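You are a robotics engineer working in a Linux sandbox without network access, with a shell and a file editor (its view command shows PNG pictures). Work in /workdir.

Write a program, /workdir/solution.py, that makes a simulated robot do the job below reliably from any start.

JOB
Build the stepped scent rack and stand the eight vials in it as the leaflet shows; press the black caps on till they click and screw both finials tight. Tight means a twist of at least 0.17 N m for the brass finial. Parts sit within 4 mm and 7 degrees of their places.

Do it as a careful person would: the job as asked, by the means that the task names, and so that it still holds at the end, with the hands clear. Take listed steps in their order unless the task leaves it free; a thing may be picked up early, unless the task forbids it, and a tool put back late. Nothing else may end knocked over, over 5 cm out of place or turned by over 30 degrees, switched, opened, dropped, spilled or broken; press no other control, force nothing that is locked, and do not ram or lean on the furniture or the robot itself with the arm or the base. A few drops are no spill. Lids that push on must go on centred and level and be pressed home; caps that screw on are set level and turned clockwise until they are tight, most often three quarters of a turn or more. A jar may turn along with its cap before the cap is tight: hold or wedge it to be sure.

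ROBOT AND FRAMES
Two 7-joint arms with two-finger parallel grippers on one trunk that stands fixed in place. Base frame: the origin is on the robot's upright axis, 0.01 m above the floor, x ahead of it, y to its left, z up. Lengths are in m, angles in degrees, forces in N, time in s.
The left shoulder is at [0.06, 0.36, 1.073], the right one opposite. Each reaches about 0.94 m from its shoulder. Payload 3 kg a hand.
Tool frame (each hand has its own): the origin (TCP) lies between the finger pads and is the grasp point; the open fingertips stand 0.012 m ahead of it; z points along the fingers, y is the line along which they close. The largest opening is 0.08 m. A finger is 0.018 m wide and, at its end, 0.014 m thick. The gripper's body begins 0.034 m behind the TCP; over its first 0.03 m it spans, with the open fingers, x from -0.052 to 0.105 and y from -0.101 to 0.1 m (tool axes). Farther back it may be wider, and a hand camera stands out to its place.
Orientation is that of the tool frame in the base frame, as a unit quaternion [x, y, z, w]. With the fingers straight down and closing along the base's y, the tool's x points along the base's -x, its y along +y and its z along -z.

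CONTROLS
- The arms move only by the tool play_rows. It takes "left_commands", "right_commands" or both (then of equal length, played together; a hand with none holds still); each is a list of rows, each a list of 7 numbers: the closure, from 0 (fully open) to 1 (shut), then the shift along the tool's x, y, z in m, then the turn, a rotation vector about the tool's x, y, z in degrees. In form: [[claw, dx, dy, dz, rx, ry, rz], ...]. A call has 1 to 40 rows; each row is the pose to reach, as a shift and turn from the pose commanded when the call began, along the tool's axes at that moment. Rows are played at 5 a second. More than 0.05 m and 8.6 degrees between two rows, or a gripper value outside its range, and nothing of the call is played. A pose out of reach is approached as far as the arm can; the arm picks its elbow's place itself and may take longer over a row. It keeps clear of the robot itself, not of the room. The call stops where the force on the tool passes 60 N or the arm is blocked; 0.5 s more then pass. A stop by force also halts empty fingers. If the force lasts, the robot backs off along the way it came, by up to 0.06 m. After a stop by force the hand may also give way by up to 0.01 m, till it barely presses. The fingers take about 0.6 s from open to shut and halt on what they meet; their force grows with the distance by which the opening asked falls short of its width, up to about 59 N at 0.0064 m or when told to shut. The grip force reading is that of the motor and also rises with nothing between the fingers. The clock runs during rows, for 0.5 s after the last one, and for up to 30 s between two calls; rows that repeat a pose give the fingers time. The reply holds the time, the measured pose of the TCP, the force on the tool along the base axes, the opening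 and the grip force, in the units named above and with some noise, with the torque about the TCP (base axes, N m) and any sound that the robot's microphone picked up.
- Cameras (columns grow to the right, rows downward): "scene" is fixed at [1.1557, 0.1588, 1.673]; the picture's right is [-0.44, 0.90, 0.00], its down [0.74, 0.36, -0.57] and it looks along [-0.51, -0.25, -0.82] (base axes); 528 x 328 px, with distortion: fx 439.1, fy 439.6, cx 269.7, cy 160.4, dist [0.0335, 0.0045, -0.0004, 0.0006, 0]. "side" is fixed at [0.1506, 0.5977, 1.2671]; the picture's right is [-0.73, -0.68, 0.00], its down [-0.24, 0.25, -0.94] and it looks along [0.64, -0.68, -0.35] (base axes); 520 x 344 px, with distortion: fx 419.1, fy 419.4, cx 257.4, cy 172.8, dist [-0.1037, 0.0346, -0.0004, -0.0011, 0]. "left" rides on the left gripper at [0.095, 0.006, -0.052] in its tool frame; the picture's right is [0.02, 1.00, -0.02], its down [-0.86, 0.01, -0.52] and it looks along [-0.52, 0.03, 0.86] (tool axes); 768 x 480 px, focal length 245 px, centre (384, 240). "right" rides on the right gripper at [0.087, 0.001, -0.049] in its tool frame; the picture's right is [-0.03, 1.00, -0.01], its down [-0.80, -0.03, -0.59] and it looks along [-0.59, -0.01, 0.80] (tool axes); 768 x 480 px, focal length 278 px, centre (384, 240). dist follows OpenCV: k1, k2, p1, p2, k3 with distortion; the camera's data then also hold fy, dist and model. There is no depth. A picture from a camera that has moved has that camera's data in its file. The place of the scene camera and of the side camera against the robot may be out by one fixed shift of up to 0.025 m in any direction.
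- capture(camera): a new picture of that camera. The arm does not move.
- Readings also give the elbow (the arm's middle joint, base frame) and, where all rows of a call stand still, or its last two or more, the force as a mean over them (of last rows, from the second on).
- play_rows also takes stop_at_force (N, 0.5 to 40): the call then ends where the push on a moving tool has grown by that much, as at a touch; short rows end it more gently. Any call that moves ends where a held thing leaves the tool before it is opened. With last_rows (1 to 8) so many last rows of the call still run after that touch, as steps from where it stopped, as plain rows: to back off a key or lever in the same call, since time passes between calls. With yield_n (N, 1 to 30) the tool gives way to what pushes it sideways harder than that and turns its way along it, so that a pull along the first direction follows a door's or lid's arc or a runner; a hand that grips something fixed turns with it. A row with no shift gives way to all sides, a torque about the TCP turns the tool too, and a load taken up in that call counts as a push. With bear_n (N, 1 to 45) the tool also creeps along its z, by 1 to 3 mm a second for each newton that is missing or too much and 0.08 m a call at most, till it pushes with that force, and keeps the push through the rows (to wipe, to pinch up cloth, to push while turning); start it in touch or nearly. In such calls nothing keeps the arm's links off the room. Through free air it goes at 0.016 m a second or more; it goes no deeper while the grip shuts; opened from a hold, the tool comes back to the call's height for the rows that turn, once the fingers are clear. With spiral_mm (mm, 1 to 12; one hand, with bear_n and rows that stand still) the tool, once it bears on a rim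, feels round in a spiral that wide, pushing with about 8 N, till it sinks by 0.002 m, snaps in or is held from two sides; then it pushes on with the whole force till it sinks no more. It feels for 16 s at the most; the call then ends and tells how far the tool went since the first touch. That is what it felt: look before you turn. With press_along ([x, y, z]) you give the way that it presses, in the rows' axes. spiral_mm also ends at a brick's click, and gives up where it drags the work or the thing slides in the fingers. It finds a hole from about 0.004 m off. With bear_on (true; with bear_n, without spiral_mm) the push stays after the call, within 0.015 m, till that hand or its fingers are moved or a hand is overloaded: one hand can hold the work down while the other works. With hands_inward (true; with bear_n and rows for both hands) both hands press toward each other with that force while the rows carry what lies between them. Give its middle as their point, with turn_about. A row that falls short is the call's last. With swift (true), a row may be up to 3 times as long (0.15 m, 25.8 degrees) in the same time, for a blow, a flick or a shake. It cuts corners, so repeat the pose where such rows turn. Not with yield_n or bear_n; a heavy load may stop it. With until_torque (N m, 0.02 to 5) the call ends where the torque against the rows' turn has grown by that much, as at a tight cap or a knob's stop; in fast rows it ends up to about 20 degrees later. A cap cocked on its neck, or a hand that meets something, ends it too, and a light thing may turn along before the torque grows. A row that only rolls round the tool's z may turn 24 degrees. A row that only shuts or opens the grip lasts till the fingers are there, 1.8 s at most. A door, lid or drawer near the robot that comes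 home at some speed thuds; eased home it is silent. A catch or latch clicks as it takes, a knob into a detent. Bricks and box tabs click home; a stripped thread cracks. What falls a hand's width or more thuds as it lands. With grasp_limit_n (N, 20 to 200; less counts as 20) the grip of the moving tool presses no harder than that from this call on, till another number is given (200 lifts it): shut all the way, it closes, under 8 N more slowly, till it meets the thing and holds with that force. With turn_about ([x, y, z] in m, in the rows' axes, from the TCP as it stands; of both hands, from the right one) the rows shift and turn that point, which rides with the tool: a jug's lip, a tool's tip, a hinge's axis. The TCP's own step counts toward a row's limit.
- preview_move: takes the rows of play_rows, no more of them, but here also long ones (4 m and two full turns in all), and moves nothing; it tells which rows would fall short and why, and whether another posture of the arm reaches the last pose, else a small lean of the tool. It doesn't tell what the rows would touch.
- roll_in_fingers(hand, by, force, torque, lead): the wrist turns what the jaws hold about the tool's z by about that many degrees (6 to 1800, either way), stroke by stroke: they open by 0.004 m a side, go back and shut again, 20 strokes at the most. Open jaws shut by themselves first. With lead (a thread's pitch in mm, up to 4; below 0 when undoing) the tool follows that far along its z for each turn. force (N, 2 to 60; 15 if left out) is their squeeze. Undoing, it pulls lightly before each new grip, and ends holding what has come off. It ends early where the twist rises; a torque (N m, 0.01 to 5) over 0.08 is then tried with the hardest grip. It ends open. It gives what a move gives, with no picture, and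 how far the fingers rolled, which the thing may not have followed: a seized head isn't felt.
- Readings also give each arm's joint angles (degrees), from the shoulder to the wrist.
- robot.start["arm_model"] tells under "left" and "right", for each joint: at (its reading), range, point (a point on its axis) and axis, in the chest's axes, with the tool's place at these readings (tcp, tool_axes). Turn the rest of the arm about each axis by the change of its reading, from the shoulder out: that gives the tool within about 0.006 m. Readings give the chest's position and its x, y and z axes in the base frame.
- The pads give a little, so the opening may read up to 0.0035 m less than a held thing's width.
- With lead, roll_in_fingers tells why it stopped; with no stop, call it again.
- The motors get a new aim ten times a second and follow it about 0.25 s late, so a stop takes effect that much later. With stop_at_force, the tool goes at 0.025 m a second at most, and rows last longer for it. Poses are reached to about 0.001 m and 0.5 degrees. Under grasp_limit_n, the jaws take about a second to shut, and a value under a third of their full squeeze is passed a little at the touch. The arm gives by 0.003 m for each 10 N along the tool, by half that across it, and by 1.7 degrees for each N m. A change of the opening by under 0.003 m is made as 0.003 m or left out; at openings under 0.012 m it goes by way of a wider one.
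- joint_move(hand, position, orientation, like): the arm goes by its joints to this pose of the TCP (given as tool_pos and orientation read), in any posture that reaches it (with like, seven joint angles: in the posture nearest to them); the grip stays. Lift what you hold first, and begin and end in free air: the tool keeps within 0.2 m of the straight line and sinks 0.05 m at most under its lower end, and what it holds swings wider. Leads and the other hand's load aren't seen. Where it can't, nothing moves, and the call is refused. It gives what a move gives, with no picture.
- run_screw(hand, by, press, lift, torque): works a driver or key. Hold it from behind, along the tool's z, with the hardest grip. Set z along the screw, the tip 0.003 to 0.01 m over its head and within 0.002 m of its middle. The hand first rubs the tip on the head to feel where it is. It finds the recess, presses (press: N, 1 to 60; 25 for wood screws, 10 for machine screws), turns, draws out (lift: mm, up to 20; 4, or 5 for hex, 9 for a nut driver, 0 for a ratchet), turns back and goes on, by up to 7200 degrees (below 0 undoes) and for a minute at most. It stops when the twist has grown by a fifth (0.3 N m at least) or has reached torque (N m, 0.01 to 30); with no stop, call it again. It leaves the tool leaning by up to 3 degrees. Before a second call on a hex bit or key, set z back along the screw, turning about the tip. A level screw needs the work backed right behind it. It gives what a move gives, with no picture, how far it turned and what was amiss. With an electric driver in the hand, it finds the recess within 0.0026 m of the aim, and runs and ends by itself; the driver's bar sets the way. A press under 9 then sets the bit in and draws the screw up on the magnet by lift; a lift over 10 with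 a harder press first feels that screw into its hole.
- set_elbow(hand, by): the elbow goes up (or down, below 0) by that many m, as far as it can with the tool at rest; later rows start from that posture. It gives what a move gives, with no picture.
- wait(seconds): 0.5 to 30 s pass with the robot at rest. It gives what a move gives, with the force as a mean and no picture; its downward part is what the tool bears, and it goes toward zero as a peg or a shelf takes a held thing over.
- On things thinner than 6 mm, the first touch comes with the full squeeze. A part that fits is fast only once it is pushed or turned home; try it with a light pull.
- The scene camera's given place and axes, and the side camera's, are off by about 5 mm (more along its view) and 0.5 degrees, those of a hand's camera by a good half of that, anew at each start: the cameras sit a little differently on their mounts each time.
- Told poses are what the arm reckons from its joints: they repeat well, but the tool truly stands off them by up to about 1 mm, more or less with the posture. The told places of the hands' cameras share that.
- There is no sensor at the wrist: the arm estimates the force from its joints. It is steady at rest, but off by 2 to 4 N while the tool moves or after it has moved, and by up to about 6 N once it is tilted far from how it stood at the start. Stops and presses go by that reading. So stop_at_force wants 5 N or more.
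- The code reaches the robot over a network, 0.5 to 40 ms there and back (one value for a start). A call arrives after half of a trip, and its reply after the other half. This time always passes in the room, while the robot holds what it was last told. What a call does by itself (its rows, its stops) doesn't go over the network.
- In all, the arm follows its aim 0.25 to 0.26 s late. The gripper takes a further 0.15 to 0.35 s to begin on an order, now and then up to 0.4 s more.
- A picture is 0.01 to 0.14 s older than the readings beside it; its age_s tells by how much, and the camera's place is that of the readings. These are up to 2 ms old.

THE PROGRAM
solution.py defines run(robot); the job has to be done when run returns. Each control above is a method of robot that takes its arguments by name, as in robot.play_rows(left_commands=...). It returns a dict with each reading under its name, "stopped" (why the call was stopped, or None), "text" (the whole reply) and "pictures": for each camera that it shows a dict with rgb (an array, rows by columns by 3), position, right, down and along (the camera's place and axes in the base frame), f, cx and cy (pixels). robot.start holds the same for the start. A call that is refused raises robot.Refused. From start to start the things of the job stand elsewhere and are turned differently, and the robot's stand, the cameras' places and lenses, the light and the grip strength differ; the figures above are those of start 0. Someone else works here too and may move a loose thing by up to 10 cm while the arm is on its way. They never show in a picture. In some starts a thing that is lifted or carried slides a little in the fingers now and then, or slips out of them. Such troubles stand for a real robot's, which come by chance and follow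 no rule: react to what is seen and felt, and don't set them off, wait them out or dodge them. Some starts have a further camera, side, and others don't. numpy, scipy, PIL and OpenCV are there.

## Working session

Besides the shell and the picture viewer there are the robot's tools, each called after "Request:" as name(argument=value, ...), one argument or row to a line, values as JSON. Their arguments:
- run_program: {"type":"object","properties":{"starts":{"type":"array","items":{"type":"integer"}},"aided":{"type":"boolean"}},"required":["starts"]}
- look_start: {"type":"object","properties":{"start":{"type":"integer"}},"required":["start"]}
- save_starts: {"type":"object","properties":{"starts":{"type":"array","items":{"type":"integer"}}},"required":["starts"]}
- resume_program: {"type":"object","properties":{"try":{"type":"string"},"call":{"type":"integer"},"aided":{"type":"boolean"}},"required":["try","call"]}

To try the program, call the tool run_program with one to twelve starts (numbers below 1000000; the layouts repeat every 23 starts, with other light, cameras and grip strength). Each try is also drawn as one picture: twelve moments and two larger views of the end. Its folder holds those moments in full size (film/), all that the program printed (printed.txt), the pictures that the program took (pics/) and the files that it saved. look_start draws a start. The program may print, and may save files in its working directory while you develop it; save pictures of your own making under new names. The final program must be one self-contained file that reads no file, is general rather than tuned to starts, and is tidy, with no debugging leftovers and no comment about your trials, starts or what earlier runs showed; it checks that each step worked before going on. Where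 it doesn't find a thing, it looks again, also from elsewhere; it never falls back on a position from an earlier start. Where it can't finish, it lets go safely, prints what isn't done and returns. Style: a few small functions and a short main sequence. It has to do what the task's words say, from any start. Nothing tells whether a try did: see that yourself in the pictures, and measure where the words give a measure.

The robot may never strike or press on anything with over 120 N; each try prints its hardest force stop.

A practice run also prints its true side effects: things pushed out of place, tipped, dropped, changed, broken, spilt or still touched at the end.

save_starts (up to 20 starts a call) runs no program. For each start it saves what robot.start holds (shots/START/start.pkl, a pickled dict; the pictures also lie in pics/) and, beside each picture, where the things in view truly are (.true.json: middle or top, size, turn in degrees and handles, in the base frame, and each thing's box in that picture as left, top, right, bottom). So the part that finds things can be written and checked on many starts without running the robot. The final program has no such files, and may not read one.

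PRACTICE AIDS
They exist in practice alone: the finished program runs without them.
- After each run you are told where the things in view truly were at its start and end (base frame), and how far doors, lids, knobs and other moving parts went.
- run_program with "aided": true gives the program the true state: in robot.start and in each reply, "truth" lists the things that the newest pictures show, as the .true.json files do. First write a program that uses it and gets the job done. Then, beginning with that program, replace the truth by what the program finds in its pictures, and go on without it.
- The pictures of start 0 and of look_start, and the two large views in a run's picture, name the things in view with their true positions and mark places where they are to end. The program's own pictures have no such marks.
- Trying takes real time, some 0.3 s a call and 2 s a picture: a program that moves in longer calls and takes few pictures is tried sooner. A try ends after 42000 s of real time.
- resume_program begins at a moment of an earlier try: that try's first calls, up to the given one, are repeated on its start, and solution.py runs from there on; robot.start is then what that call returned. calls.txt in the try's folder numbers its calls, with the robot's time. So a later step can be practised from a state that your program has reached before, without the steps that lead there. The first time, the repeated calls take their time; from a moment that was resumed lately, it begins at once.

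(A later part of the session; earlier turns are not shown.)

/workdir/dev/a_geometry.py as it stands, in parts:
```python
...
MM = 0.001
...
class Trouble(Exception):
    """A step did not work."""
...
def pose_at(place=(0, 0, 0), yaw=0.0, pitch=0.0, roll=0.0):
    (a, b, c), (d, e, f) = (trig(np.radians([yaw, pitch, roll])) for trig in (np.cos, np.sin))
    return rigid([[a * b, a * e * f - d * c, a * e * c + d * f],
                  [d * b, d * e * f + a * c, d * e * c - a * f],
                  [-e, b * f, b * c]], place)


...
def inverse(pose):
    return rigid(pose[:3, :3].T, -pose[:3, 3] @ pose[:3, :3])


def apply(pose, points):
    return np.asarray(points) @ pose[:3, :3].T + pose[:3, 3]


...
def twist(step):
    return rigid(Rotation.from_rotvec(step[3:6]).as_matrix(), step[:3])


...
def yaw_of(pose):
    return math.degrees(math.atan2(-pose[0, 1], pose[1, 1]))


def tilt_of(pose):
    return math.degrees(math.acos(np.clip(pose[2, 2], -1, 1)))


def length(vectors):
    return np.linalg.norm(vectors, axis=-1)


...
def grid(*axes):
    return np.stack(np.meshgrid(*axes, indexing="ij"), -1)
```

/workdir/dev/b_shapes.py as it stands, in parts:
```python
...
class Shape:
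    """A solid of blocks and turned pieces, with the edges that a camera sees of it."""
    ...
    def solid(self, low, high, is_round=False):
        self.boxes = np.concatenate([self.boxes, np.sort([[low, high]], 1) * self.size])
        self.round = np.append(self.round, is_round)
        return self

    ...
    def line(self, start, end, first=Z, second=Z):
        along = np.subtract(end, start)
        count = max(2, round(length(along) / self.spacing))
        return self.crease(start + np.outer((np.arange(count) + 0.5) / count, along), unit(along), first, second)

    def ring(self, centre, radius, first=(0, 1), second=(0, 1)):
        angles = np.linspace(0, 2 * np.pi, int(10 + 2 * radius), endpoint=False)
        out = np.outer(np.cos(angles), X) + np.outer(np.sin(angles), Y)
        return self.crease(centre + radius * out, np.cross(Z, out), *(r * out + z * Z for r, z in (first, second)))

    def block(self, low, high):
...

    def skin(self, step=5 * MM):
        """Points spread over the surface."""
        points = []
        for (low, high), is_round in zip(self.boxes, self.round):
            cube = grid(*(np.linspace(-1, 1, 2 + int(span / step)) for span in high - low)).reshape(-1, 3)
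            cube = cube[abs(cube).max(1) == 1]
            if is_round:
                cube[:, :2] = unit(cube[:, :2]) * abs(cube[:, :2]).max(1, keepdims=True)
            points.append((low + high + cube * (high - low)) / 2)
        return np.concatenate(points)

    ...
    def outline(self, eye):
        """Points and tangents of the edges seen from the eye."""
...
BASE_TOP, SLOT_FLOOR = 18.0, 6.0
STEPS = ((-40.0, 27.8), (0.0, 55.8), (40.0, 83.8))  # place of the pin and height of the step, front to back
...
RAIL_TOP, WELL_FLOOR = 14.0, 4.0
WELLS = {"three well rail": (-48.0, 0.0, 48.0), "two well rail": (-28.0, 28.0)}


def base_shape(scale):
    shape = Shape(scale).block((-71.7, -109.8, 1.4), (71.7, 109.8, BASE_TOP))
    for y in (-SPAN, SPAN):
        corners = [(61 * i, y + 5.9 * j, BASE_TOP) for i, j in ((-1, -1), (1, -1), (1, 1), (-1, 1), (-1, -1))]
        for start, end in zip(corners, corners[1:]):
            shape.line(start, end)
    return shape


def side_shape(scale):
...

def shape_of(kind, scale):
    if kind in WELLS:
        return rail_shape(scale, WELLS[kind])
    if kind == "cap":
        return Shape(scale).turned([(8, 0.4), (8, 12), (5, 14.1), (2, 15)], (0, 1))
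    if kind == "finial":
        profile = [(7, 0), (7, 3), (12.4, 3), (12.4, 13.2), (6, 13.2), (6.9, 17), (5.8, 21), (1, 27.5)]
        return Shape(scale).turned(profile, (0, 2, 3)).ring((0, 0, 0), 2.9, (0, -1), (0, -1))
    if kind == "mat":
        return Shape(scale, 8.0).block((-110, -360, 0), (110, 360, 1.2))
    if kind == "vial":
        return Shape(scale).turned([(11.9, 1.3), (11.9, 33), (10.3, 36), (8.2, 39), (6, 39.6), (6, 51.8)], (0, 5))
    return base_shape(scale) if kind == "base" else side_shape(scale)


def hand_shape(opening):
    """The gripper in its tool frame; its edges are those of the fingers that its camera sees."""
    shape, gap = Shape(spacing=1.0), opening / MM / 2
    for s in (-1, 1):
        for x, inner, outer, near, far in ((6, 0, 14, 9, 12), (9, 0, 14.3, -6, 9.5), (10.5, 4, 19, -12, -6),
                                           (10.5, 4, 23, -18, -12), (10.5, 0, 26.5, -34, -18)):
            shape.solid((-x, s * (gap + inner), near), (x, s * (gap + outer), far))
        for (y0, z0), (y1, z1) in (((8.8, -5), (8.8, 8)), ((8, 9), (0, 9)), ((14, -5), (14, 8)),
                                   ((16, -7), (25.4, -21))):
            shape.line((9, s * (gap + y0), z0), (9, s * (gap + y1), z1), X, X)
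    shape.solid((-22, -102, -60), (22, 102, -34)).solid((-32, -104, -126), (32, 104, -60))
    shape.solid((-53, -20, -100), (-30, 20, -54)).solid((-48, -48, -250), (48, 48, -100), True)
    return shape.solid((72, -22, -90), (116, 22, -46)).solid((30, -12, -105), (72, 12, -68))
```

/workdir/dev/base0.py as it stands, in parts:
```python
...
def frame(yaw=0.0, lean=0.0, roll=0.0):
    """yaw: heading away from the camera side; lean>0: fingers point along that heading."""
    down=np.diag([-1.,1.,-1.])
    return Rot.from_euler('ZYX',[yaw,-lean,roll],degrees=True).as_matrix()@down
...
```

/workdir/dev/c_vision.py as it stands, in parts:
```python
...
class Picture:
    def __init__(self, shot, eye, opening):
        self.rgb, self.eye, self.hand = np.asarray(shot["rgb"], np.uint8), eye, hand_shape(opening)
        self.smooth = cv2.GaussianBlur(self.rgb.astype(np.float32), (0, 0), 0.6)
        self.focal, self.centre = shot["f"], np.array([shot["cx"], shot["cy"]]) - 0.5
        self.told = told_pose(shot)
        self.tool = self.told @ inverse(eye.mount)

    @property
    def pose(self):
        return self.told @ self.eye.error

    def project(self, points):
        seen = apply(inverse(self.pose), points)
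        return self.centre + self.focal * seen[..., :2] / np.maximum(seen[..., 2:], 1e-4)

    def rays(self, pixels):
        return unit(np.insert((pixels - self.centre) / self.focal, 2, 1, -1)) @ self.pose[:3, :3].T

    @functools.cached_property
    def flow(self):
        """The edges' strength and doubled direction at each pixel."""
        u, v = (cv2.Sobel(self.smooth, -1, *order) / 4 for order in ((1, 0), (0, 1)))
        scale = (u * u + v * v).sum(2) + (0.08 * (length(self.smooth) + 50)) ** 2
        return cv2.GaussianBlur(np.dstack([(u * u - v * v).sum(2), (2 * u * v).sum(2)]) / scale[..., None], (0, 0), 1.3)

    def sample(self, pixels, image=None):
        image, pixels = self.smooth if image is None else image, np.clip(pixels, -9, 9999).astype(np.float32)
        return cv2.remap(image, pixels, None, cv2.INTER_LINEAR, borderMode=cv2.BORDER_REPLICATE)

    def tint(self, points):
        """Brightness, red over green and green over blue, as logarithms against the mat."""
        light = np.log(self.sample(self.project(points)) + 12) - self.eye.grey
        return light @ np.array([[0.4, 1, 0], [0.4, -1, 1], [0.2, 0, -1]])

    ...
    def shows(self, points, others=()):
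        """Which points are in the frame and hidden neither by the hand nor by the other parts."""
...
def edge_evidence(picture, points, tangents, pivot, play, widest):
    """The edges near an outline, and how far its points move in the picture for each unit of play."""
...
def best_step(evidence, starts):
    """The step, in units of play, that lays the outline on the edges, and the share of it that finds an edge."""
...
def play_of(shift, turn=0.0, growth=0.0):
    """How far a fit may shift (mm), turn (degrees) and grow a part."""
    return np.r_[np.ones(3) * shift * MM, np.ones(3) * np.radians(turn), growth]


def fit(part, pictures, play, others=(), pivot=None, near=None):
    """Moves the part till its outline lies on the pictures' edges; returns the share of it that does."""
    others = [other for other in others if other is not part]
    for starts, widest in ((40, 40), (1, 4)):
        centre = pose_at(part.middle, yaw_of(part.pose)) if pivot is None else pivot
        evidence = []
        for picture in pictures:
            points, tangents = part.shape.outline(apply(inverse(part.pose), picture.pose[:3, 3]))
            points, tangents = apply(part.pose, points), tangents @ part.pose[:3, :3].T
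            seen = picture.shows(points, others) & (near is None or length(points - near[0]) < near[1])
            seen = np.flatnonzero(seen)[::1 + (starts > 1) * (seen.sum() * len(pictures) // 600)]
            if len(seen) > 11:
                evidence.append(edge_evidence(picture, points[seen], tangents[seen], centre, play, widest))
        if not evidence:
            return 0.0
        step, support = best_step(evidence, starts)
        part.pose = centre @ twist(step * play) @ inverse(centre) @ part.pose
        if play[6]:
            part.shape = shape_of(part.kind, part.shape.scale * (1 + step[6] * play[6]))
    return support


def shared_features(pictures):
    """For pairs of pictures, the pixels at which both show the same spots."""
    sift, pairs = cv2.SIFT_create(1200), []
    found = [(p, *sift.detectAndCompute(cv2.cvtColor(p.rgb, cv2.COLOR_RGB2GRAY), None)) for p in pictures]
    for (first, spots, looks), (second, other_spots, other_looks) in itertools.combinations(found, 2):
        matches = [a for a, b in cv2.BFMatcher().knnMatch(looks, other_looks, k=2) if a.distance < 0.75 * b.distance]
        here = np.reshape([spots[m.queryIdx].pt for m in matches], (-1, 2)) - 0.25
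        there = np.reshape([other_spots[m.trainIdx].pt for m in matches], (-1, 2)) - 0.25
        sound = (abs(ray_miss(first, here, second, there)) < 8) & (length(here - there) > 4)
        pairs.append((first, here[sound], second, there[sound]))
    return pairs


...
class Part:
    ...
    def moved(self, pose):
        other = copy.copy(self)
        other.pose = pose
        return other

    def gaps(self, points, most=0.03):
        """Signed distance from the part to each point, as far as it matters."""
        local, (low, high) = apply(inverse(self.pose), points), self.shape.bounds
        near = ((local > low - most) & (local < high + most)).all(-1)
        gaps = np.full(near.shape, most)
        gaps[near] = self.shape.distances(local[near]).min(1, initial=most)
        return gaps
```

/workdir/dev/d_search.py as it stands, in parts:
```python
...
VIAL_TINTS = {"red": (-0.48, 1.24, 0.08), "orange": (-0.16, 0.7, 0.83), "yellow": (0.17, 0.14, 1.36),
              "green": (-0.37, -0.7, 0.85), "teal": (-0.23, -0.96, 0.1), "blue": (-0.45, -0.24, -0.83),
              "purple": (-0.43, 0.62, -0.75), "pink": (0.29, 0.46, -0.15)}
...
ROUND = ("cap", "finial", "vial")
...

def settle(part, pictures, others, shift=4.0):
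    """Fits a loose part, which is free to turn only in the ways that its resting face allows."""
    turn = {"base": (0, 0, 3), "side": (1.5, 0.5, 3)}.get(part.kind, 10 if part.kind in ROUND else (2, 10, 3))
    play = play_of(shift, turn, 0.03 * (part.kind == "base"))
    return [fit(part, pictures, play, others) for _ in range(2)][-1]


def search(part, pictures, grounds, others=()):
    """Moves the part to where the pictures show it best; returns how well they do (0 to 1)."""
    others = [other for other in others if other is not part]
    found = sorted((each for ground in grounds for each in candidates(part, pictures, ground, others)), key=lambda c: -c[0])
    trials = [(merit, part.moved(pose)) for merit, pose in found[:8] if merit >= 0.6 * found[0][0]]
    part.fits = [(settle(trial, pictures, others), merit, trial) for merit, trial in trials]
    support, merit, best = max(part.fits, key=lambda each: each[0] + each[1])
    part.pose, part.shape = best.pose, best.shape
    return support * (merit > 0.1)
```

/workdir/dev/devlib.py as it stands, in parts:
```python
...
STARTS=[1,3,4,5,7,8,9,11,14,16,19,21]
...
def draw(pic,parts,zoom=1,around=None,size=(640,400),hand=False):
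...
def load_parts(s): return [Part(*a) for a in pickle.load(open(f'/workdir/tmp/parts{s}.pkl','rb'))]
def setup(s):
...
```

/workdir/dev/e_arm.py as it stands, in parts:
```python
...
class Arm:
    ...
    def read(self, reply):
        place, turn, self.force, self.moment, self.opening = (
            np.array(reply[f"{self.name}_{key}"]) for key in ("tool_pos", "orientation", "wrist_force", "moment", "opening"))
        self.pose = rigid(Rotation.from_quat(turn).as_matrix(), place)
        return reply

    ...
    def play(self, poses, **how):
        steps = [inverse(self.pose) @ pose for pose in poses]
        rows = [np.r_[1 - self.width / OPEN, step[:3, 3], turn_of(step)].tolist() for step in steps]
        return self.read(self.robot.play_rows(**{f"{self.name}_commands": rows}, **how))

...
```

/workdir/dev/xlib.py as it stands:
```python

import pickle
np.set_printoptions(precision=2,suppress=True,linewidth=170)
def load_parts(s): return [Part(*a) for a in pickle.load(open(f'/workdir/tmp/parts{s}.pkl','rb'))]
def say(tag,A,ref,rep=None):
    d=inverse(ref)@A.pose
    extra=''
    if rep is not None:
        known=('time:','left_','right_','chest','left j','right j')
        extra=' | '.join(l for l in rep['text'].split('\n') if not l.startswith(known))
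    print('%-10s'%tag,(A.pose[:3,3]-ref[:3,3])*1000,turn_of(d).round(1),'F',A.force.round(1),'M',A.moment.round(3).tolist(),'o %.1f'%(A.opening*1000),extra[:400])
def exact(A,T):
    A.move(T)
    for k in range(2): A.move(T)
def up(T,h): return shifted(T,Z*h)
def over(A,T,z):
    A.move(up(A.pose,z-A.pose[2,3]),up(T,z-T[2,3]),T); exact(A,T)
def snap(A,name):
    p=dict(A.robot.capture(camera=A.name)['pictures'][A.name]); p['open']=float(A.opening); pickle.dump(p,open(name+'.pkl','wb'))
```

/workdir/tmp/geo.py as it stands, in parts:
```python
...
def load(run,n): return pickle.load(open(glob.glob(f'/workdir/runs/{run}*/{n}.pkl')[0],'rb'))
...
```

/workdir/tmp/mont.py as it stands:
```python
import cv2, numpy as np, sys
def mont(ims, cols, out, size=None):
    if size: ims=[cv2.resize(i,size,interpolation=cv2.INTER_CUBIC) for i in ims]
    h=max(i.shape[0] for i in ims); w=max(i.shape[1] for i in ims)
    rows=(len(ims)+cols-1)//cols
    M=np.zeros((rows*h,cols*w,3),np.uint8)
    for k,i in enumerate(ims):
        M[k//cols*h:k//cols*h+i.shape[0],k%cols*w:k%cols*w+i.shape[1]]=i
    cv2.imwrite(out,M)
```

Request:
resume_program(
  try="008_start19",
  call=2,
)

```text
start 19: the program crashed; ended at 5 s after 2 calls; force stops 0; side effects: none; picture: runs/009_start19/film.png
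truly, at the start (base frame, m): stepped side middle [0.796, -0.203, 0.887], turned 84.0 degrees; stepped side middle [0.814, -0.14, 0.887], turned 83.0 degrees; three well rail middle [0.799, -0.58, 0.85], turned 74.0 degrees; red essence vial middle [0.681, -0.102, 0.861], turned -66.0 degrees; purple essence vial middle [0.737, -0.089, 0.861], turned -59.0 degrees; teal essence vial middle [0.761, -0.036, 0.861], turned 48.0 degrees; three well rail middle [0.648, -0.595, 0.85], turned 90.0 degrees; yellow essence vial middle [0.819, -0.074, 0.861], turned -78.0 degrees; pink essence vial middle [0.708, -0.143, 0.861], turned -88.0 degrees; blue essence vial middle [0.696, -0.011, 0.861], turned 2.0 degrees; two well rail middle [0.736, -0.575, 0.85], turned -104.0 degrees; orange essence vial middle [0.869, -0.067, 0.861], turned -113.0 degrees; green essence vial middle [0.842, -0.1, 0.861], turned 112.0 degrees; black pin cap middle [0.646, -0.168, 0.836], turned -170.0 degrees; black pin cap middle [0.652, -0.254, 0.844], turned 132.0 degrees; black pin cap middle [0.691, -0.18, 0.844], turned -59.0 degrees
truly, at the end (base frame, m): stepped side middle [0.796, -0.203, 0.887], turned 84.0 degrees; stepped side middle [0.814, -0.14, 0.887], turned 83.0 degrees; three well rail middle [0.799, -0.58, 0.85], turned 74.0 degrees; red essence vial middle [0.681, -0.102, 0.861], turned -66.0 degrees; purple essence vial middle [0.737, -0.089, 0.861], turned -59.0 degrees; teal essence vial middle [0.761, -0.036, 0.861], turned 48.0 degrees; three well rail middle [0.648, -0.595, 0.85], turned 90.0 degrees; yellow essence vial middle [0.819, -0.074, 0.861], turned -78.0 degrees; pink essence vial middle [0.708, -0.143, 0.861], turned -88.0 degrees; blue essence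 vial middle [0.696, -0.011, 0.861], turned 2.0 degrees; two well rail middle [0.736, -0.575, 0.85], turned -104.0 degrees; orange essence vial middle [0.869, -0.067, 0.861], turned -113.0 degrees; green essence vial middle [0.842, -0.1, 0.861], turned 112.0 degrees; black pin cap middle [0.646, -0.168, 0.836], turned -170.0 degrees; black pin cap middle [0.652, -0.254, 0.844], turned 132.0 degrees; black pin cap middle [0.691, -0.18, 0.844], turned -59.0 degrees
Traceback (most recent call last):
  File "solution.py", line 615, in run
    go(T,10); out='hold  '+e(T)
    ~~^^^^^^
  File "solution.py", line 611, in go
    r=A.read(robot.play_rows(right_commands=rows,**k)); aim=T; return r
             ~~~~~~~~~~~~~~~^^^^^^^^^^^^^^^^^^^^^^^^^
Refused: row 1 steps farther than a row can; nothing moved
```

```bash
cd /workdir && sed -i 's/go(T,10)/go(T,23)/' dev/x2.py && cat dev/[a-z]_*.py dev/xlib.py dev/x2.py > solution.py; head -5 runs/008_start19/calls.txt | cut -c1-200
```

```text
1 0.1 s capture
2 4.6 s play_rows
3 7.0 s play_rows
4 7.7 s play_rows
5 8.4 s play_rows
```

Request:
run_program(
  starts=[19],
  aided=true,
)

```text
start 19: the program ran to its end; ended at 100 s after 109 calls; force stops 0; side effects: none; picture: runs/010_start19/film.png
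truly, at the start (base frame, m): stepped side middle [0.796, -0.203, 0.887], turned 84.0 degrees; stepped side middle [0.814, -0.14, 0.887], turned 83.0 degrees; three well rail middle [0.799, -0.58, 0.85], turned 74.0 degrees; red essence vial middle [0.681, -0.102, 0.861], turned -66.0 degrees; purple essence vial middle [0.737, -0.089, 0.861], turned -59.0 degrees; teal essence vial middle [0.761, -0.036, 0.861], turned 48.0 degrees; three well rail middle [0.648, -0.595, 0.85], turned 90.0 degrees; yellow essence vial middle [0.819, -0.074, 0.861], turned -78.0 degrees; pink essence vial middle [0.708, -0.143, 0.861], turned -88.0 degrees; blue essence vial middle [0.696, -0.011, 0.861], turned 2.0 degrees; two well rail middle [0.736, -0.575, 0.85], turned -104.0 degrees; orange essence vial middle [0.869, -0.067, 0.861], turned -113.0 degrees; green essence vial middle [0.842, -0.1, 0.861], turned 112.0 degrees; black pin cap middle [0.646, -0.168, 0.836], turned -170.0 degrees; black pin cap middle [0.652, -0.254, 0.844], turned 132.0 degrees; black pin cap middle [0.691, -0.18, 0.844], turned -59.0 degrees
truly, at the end (base frame, m): stepped side middle [0.796, -0.203, 0.887], turned 84.0 degrees; stepped side middle [0.814, -0.14, 0.887], turned 83.0 degrees; three well rail middle [0.799, -0.58, 0.85], turned 74.0 degrees; red essence vial middle [0.681, -0.102, 0.861], turned -66.0 degrees; purple essence vial middle [0.737, -0.089, 0.861], turned -59.0 degrees; teal essence vial middle [0.761, -0.036, 0.861], turned 48.0 degrees; three well rail middle [0.648, -0.595, 0.85], turned 90.0 degrees; yellow essence vial middle [0.819, -0.074, 0.861], turned -78.0 degrees; pink essence vial middle [0.708, -0.143, 0.861], turned -88.0 degrees; blue essence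 vial middle [0.696, -0.011, 0.861], turned 2.0 degrees; two well rail middle [0.736, -0.575, 0.85], turned -104.0 degrees; orange essence vial middle [0.869, -0.067, 0.861], turned -113.0 degrees; green essence vial middle [0.842, -0.1, 0.861], turned 112.0 degrees; black pin cap middle [0.646, -0.168, 0.836], turned -170.0 degrees; black pin cap middle [0.652, -0.254, 0.844], turned 132.0 degrees; black pin cap middle [0.691, -0.18, 0.844], turned -59.0 degrees
hold   -0.1  0.5  0.7 | -0.1  0.2  0.4 | -0.1  0.2  0.4 | -0.1  0.2  0.4 | -0.1  0.2  0.4 | -0.1  0.2  0.4 | [ 0.   -0.11  0.  ]
x+.5   -0.1  0.2  0.4 |  0.8  0.1  0.0 |  1.2  0.7  0.1 |  2.0  0.2  0.0 |  1.9  0.2  0.0 |  3.5  0.2  0.1 |
y+.5    2.8  0.9  0.0 |  2.8  0.9  0.0 |  3.4  1.9 -0.1 |  2.3  2.3 -0.2 |  3.1  3.1 -0.1 |  3.0  3.2 -0.3 |
x-1     2.1  3.8 -0.2 |  0.3  3.5  0.2 |  0.2  2.9  0.0 |  0.3  2.8 -0.1 | -0.1  1.2  0.0 | -0.6  0.4 -0.2 |
z-5    -0.5  0.3  0.3 | -0.6  0.5  0.2 | -0.8  0.5  0.1 | -0.5  0.4 -0.3 | -0.5  0.7 -0.0 | -0.8  0.4  0.2 |
z+-3   -0.5  0.5 -0.3 | -0.3  0.5 -0.0 | -0.3  0.6  0.5 | -0.2  0.6 -0.4 | -0.4  0.5  0.4 | -0.4  0.5  0.1 |
hold   -0.6  0.2 -0.2 | -0.4  0.0 -0.2 | -0.4  0.0 -0.1 | -0.4  0.0 -0.1 | -0.4  0.0 -0.1 | -0.4  0.0 -0.1 | [-0.08  0.09 -0.28]
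x+.5   -0.4  0.0 -0.1 |  0.9  0.6  0.0 |  0.8  0.6  0.1 |  1.8 -0.2  0.2 |  2.1  0.7  0.3 |  2.1  0.6  0.2 |
y+.5    3.0  1.6  0.3 |  3.0  1.5  0.2 |  3.0  1.5  0.3 |  2.6  2.9  0.1 |  2.6  2.8  0.0 |  3.1  3.8  0.0 |
x-1     1.6  3.4  0.0 |  0.9  3.4 -0.1 | -0.5  2.9 -0.4 | -0.5  3.0 -0.2 | -0.2  1.1 -0.5 | -0.6  0.3 -0.6 |
z-5    -0.5  0.6 -0.3 | -0.6  0.5 -0.6 | -0.5  0.7 -0.4 | -0.6  0.6 -0.4 | -0.5  0.6 -0.7 | -0.3  0.4 -0.3 |
z+-3   -0.3  0.2  0.1 | -0.5  0.5 -0.4 | -0.6  0.4 -0.2 | -0.4  0.1 -0.5 | -0.4  0.3 -0.3 | -0.3  0.3 -0.7 |
hold   -0.3 -0.2 -0.6 | -0.4 -0.1 -0.4 | -0.4 -0.1 -0.4 | -0.4 -0.1 -0.4 | -0.4 -0.2 -0.4 | -0.4 -0.2 -0.4 | [-0.27 -0.1  -0.05]
x+.5   -0.1  0.8 -0.5 |  0.8  0.3 -0.4 |  0.8  0.4 -0.4 |  2.1  0.5 -0.3 |  2.1  0.5 -0.3 |  3.2 -0.2 -0.4 |
y+.5    3.0  1.7 -0.4 |  3.0  1.6 -0.5 |  3.0  1.6 -0.5 |  3.5  2.1 -0.5 |  2.4  2.9 -0.2 |  3.1  3.4 -0.3 |
x-1     1.8  3.2 -0.5 |  1.8  3.2 -0.5 |  0.2  2.9 -0.3 |  0.2  2.2 -0.3 |  0.6  1.6 -1.4 |  0.3  0.4 -0.9 |
z-5     0.1  0.4 -0.9 |  0.1  0.4 -0.7 |  0.2  0.2 -0.7 | -0.1  0.1 -1.0 |  0.2  0.3 -0.7 |  0.3  0.3 -0.4 |
z+-3    0.2  0.4 -1.2 |  0.3  0.4 -0.6 |  0.5  0.2 -1.1 |  0.5  0.3 -0.3 |  0.4  0.0 -1.2 |  0.3  0.1 -0.4 |
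```

```bash
cd /workdir
cat > dev/t15.py <<'E'
exec(open('/workdir/dev/devlib.py').read())
for s in list(range(13))+list(range(14,23))+[36]:
    T={}
    for f in glob.glob(f'/workdir/shots/{s}/pics/*.true.json'):
        for k in json.load(open(f))['things']: T[tuple(k['centre'])]=k
    a,b=[k for k in T.values() if 'side' in k['name']]
    d=apply(inverse(pose_at(a['centre'],a['yaw']+90)),b['centre'])*1000
    print(s,d.round(),b['yaw']-a['yaw'],a['tilt'],b['tilt'],a['size'][1],end=' ;; ')
ims=[]
for s in (5,9,11):
    R,L,T,P,base,sc,mat,g=setup(s); parts=load_parts(s); sd=[p for p in parts if p.kind=='side']
    c=(sd[0].middle+sd[1].middle)/2
    ims+=[draw(p,[],2.2,c,(370,330)) for p in (L[0],)]
mont(ims,3,'/workdir/tmp/m1.png')
E
python dev/t15.py
```

```text
0 [  1. -51.   0.] 0.0 0 0 0.119 ;; 1 [  0. -51.   0.] 0.0 0 0 0.118 ;; 2 [ -2. -78.   0.] -2.0 0 0 0.118 ;; 3 [ -1. -52.   0.] 0.0 0 0 0.119 ;; 4 [  7. -70.   0.] 2.0 0 0 0.115 ;; 5 [ 13. -26.   0.] -2.0 0 0 0.112 ;; 6 [ -1. -50.   0.] 0.0 0 0 0.116 ;; 7 [ -3. -52.   0.] 3.0 0 0 0.115 ;; 8 [ -0. -48.   0.] 0.0 0 0 0.111 ;; 9 [  9. -26.   0.] 5.0 0 0 0.115 ;; 10 [ 11. -31.   0.] 1.0 0 0 0.116 ;; 11 [  5. -25.   0.] -2.0 0 0 0.119 ;; 12 [  0. -51.   0.] 0.0 0 0 0.117 ;; 14 [ -1. -49.   0.] 0.0 0 0 0.115 ;; 15 [ -6. -66.   0.] 3.0 0 0 0.114 ;; 16 [  8. -78.   0.] 5.0 0 0 0.117 ;; 17 [ -7. -30.   0.] -4.0 0 0 0.113 ;; 18 [ -0. -51.   0.] 0.0 0 0 0.117 ;; 19 [-11. -65.   0.] -1.0 0 0 0.112 ;; 20 [ -4. -49.   0.] -1.0 0 0 0.114 ;; 21 [  2. -68.   0.] -1.0 0 0 0.115 ;; 22 [ 12. -89.   0.] -6.0 0 0 0.117 ;; 36 [ 10. -28.   0.] -2.0 0 0 0.111 ;; 
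```

View /workdir/tmp/m1.png

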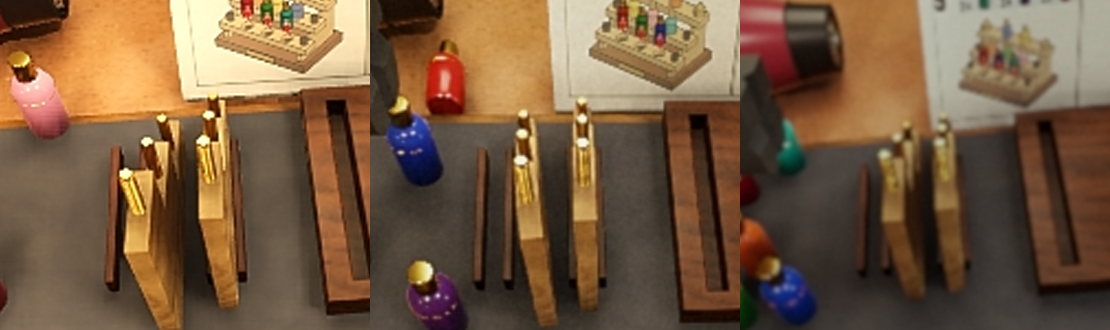

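```bash
cd /workdir && cat > dev/t16.py <<'E'
exec(open('/workdir/dev/devlib.py').read())
ims=[]
for s in STARTS:
    R,L,T,P,base,sc,mat,g=setup(s)
    F=base.pose@pose_at((0.083,0,0),0,30)
    q=apply(F,grid([0],np.arange(-0.1,-0.235,-0.0005),np.arange(0.09,-0.005,-0.0005))[0].transpose(1,0,2))
    ims.append(np.clip(R[5].sample(R[5].project(q)),0,255).astype(np.uint8)[...,::-1])
mont(ims,4,'/workdir/tmp/m1.png'); print(ims[0].shape)
E
python dev/t16.py
```

```text
(190, 270, 3)
```

View /workdir/tmp/m1.png

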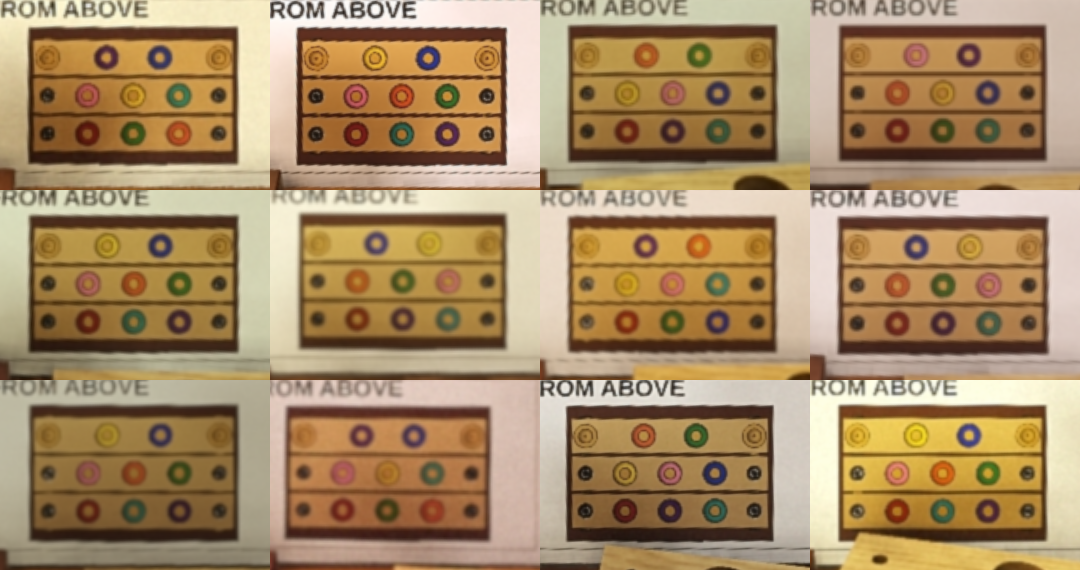

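```bash
cd /workdir && python - <<'E'
p='dev/b_shapes.py'; s=open(p).read()
s=s.replace('''    if kind == "mat":
        return Shape(scale, 8.0).block((-110, -360, 0), (110, 360, 1.2))
''','')
s=s.replace('''    return base_shape(scale) if kind == "base" else side_shape(scale)
''','''    return {"base": base_shape, "side": side_shape, "mat": mat_shape, "leaflet": leaflet_shape}[kind](scale)
''')
s=s.replace('''def shape_of(kind, scale):''','''def mat_shape(scale):
    """The table and the mat with its battens, from where the base lies at first."""
    shape = Shape(scale).solid((-200, -900, -40), (600, 900, -8.4)).solid((-155, -366, -40), (78.5, 366, 0))
    for y in (-316, -186):
        shape.solid((-142, y - 4.5, -9), (67, y + 4.5, 7))
    for y in (151.5, 168.5, 203.5, 220.5):
        shape.solid((-42, y - 2.5, -9), (42, y + 2.5, 12))
    return shape.solid((90, -900, -9), (600, -260, 85)).solid((160, 160, -9), (600, 900, 90))  # room for other things


def leaflet_shape(scale):
    """The leaflet, from the middle of its drawing of the rack from above."""
    shape = Shape(scale).solid((-110, -220, -200), (620, 710, 0)).frame(71.7, 109.8, (0, 0, 0))
    for (x, _), kind in zip(STEPS, RAILS):
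        for y in WELLS[kind]:
            shape.ring((x, y, 0), 12.6)
    return shape


def shape_of(kind, scale):''')
s=s.replace('''        corners = [(61 * i, y + 5.9 * j, BASE_TOP) for i, j in ((-1, -1), (1, -1), (1, 1), (-1, 1), (-1, -1))]
        for start, end in zip(corners, corners[1:]):
            shape.line(start, end)
''','''        shape.frame(61, 5.9, (0, y, BASE_TOP))
''')
s=s.replace('''    def ring(self''','''    def frame(self, x, y, centre):
        corners = np.array([(-x, -y, 0), (x, -y, 0), (x, y, 0), (-x, y, 0)]) + centre
        for start, end in zip(corners, np.roll(corners, 1, 0)):
            self.line(start, end)
        return self

    def ring(self''')
s=s.replace('''"two well rail": (-28.0, 28.0)}
''','''"two well rail": (-28.0, 28.0)}
RAILS = ("three well rail", "three well rail", "two well rail")
''')
s=s.replace('''    @property
    def bounds''','''    @functools.cached_property
    def bounds''')
s=s.replace('''    def skin(self, step=5 * MM):
        """Points spread over the surface."""
        points = []
        for (low, high), is_round in zip(self.boxes, self.round):
''','''    @functools.cached_property
    def skin(self):
        """Points spread over the surface."""
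        points = []
        for (low, high), is_round in zip(self.boxes, self.round):
            step = 3 * MM + min(high - low) / 10
''')
s=s.replace('''def hand_shape(opening):
    """The gripper in its tool frame; its edges are those of the fingers that its camera sees."""''','''@functools.lru_cache(None)
def hand_shape(opening):
    """The gripper in its tool frame; its edges are those of the fingers that its camera sees."""''')
open(p,'w').write(s)

p='dev/c_vision.py'; s=open(p).read()
a=s.index('def fit('); b=s.index('def shared_features')
s=s[:a]+'''def fit(parts, pictures, play, others=(), around=None, radius=1.0):
    """Moves the parts as one till their outline lies on the pictures' edges; returns the share of it that does."""
    for starts, widest in ((40, 40), (1, 4)):
        pivot, evidence = pose_at(parts[0].middle if around is None else around, yaw_of(parts[0].pose)), []
        for picture in pictures:
            points, tangents = np.concatenate([part.outline(picture, others) for part in parts], 1)
            near = np.flatnonzero(length(points - pivot[:3, 3]) < radius)
            near = near[::1 + (starts > 1) * (len(near) * len(pictures) // 600)]
            if len(near) > 11:
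                evidence.append(edge_evidence(picture, points[near], tangents[near], pivot, play, widest))
        if not evidence:
            return 0.0
        step, support = best_step(evidence, starts)
        for part in parts:
            part.pose = pivot @ twist(step * play) @ inverse(pivot) @ part.pose
            if play[6]:
                part.shape = shape_of(part.kind, part.shape.scale * (1 + step[6] * play[6]))
    return support


'''+s[b:]
s=s.replace('''    def gaps(self, points''','''    def outline(self, picture, others):
        """Points and tangents of the edges that a picture shows of the part."""
        points, tangents = self.shape.outline(apply(inverse(self.pose), picture.pose[:3, 3]))
        points = apply(self.pose, points)
        seen = picture.shows(points, [other for other in others if other is not self])
        return points[seen], tangents[seen] @ self.pose[:3, :3].T

    def gaps(self, points''')
open(p,'w').write(s)

p='dev/d_search.py'; s=open(p).read()
a=s.index('def settle'); b=s.index('def search')
s=s[:a]+'''def settle(part, pictures, others):
    """Fits a loose part, which is free to turn only in the ways that its resting face allows."""
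    turn = {"base": (0, 0, 3), "side": (1.5, 1, 3)}.get(part.kind, 12 if part.kind in ROUND else (2, 10, 3))
    for _ in range(2):
        support = fit([part], pictures, play_of(4.0, turn, 0.03 * (part.kind == "base")), others)
    if part.kind in ROUND and tilt_of(part.pose) < 20:
        upright = part.moved(pose_at(part.middle - Z * part.shape.bounds.mean(0)[2], yaw_of(part.pose)))
        if fit([upright], pictures, play_of(1.0), [other for other in others if other is not part]) > support - 0.04:
            part.pose = upright.pose
    return support


'''+s[b:]+'''

def read_leaflet(leaflet, pictures):
    """The colour of the vial in each well, front row first and from right to left."""
    if fit([leaflet], pictures, play_of(4.0, 1.0)) < 0.45:
        raise Trouble("the leaflet's view from above is not seen")
    circle = Shape(1 / MM).ring((0, 0, 0), 9.0).creases[:, 0]
    rings = np.array([circle + (x, y, 0) for (x, _), kind in zip(STEPS, RAILS) for y in WELLS[kind]])
    rings = apply(leaflet.pose, rings * leaflet.shape.size)
    printed, known = np.median(np.hstack([p.tint(rings) for p in pictures]), 1), np.array([*VIAL_TINTS.values()])
    printed, known = ((tints - tints.mean(0)) / tints.std(0) * (0.5, 1, 1) for tints in (printed, known))
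    misfit = length(printed[:, None] - known)
    wells, colours = linear_sum_assignment(misfit ** 2)
    leaflet.misfit = misfit[wells, colours], np.sort(misfit)[:, 1]
    if misfit[wells, colours].max() > 1.2:
        raise Trouble("the leaflet's colours are not clear")
    return [list(VIAL_TINTS)[index] for index in colours]


'''
open(p,'w').write(s)
E
cat > dev/t16.py <<'E'
exec(open('/workdir/dev/devlib.py').read())
for s in STARTS:
    R,L,T,P,base,sc,mat,g=setup(s)
    lf=Part('leaflet','paper',base.pose@pose_at((0.104,-0.166,0.036),0,-60),0.475)
    sup=fit([lf.moved(lf.pose)],[R[5]],play_of(4,1))
    print(s,round(sup,2),read_leaflet(lf,[R[5]]),lf.misfit[0].max().round(2),(lf.misfit[1]-lf.misfit[0]).min().round(2))
E
python dev/t16.py
```

```text
1 0.92 ['orange', 'green', 'red', 'teal', 'yellow', 'pink', 'blue', 'purple'] 0.47 0.72
3 0.92 ['purple', 'teal', 'red', 'green', 'orange', 'pink', 'blue', 'yellow'] 0.41 0.65
4 0.92 ['teal', 'purple', 'red', 'blue', 'pink', 'yellow', 'green', 'orange'] 0.47 0.82
5 0.92 ['teal', 'green', 'red', 'blue', 'yellow', 'orange', 'purple', 'pink'] 0.41 0.61
7 0.92 ['purple', 'teal', 'red', 'green', 'orange', 'pink', 'blue', 'yellow'] 0.36 0.7
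8 0.89 ['teal', 'purple', 'red', 'pink', 'green', 'orange', 'yellow', 'blue'] 0.79 0.2
9 0.91 ['blue', 'green', 'red', 'teal', 'pink', 'yellow', 'orange', 'purple'] 0.65 0.33
11 0.92 ['teal', 'purple', 'red', 'pink', 'green', 'orange', 'yellow', 'blue'] 0.37 0.8
14 0.88 ['purple', 'teal', 'red', 'green', 'orange', 'pink', 'blue', 'yellow'] 0.48 0.6
16 0.88 ['orange', 'green', 'red', 'teal', 'yellow', 'pink', 'blue', 'purple'] 0.69 0.11
19 0.91 ['teal', 'purple', 'red', 'blue', 'pink', 'yellow', 'green', 'orange'] 0.42 0.68
21 0.89 ['purple', 'teal', 'red', 'green', 'orange', 'pink', 'blue', 'yellow'] 0.55 0.54
```

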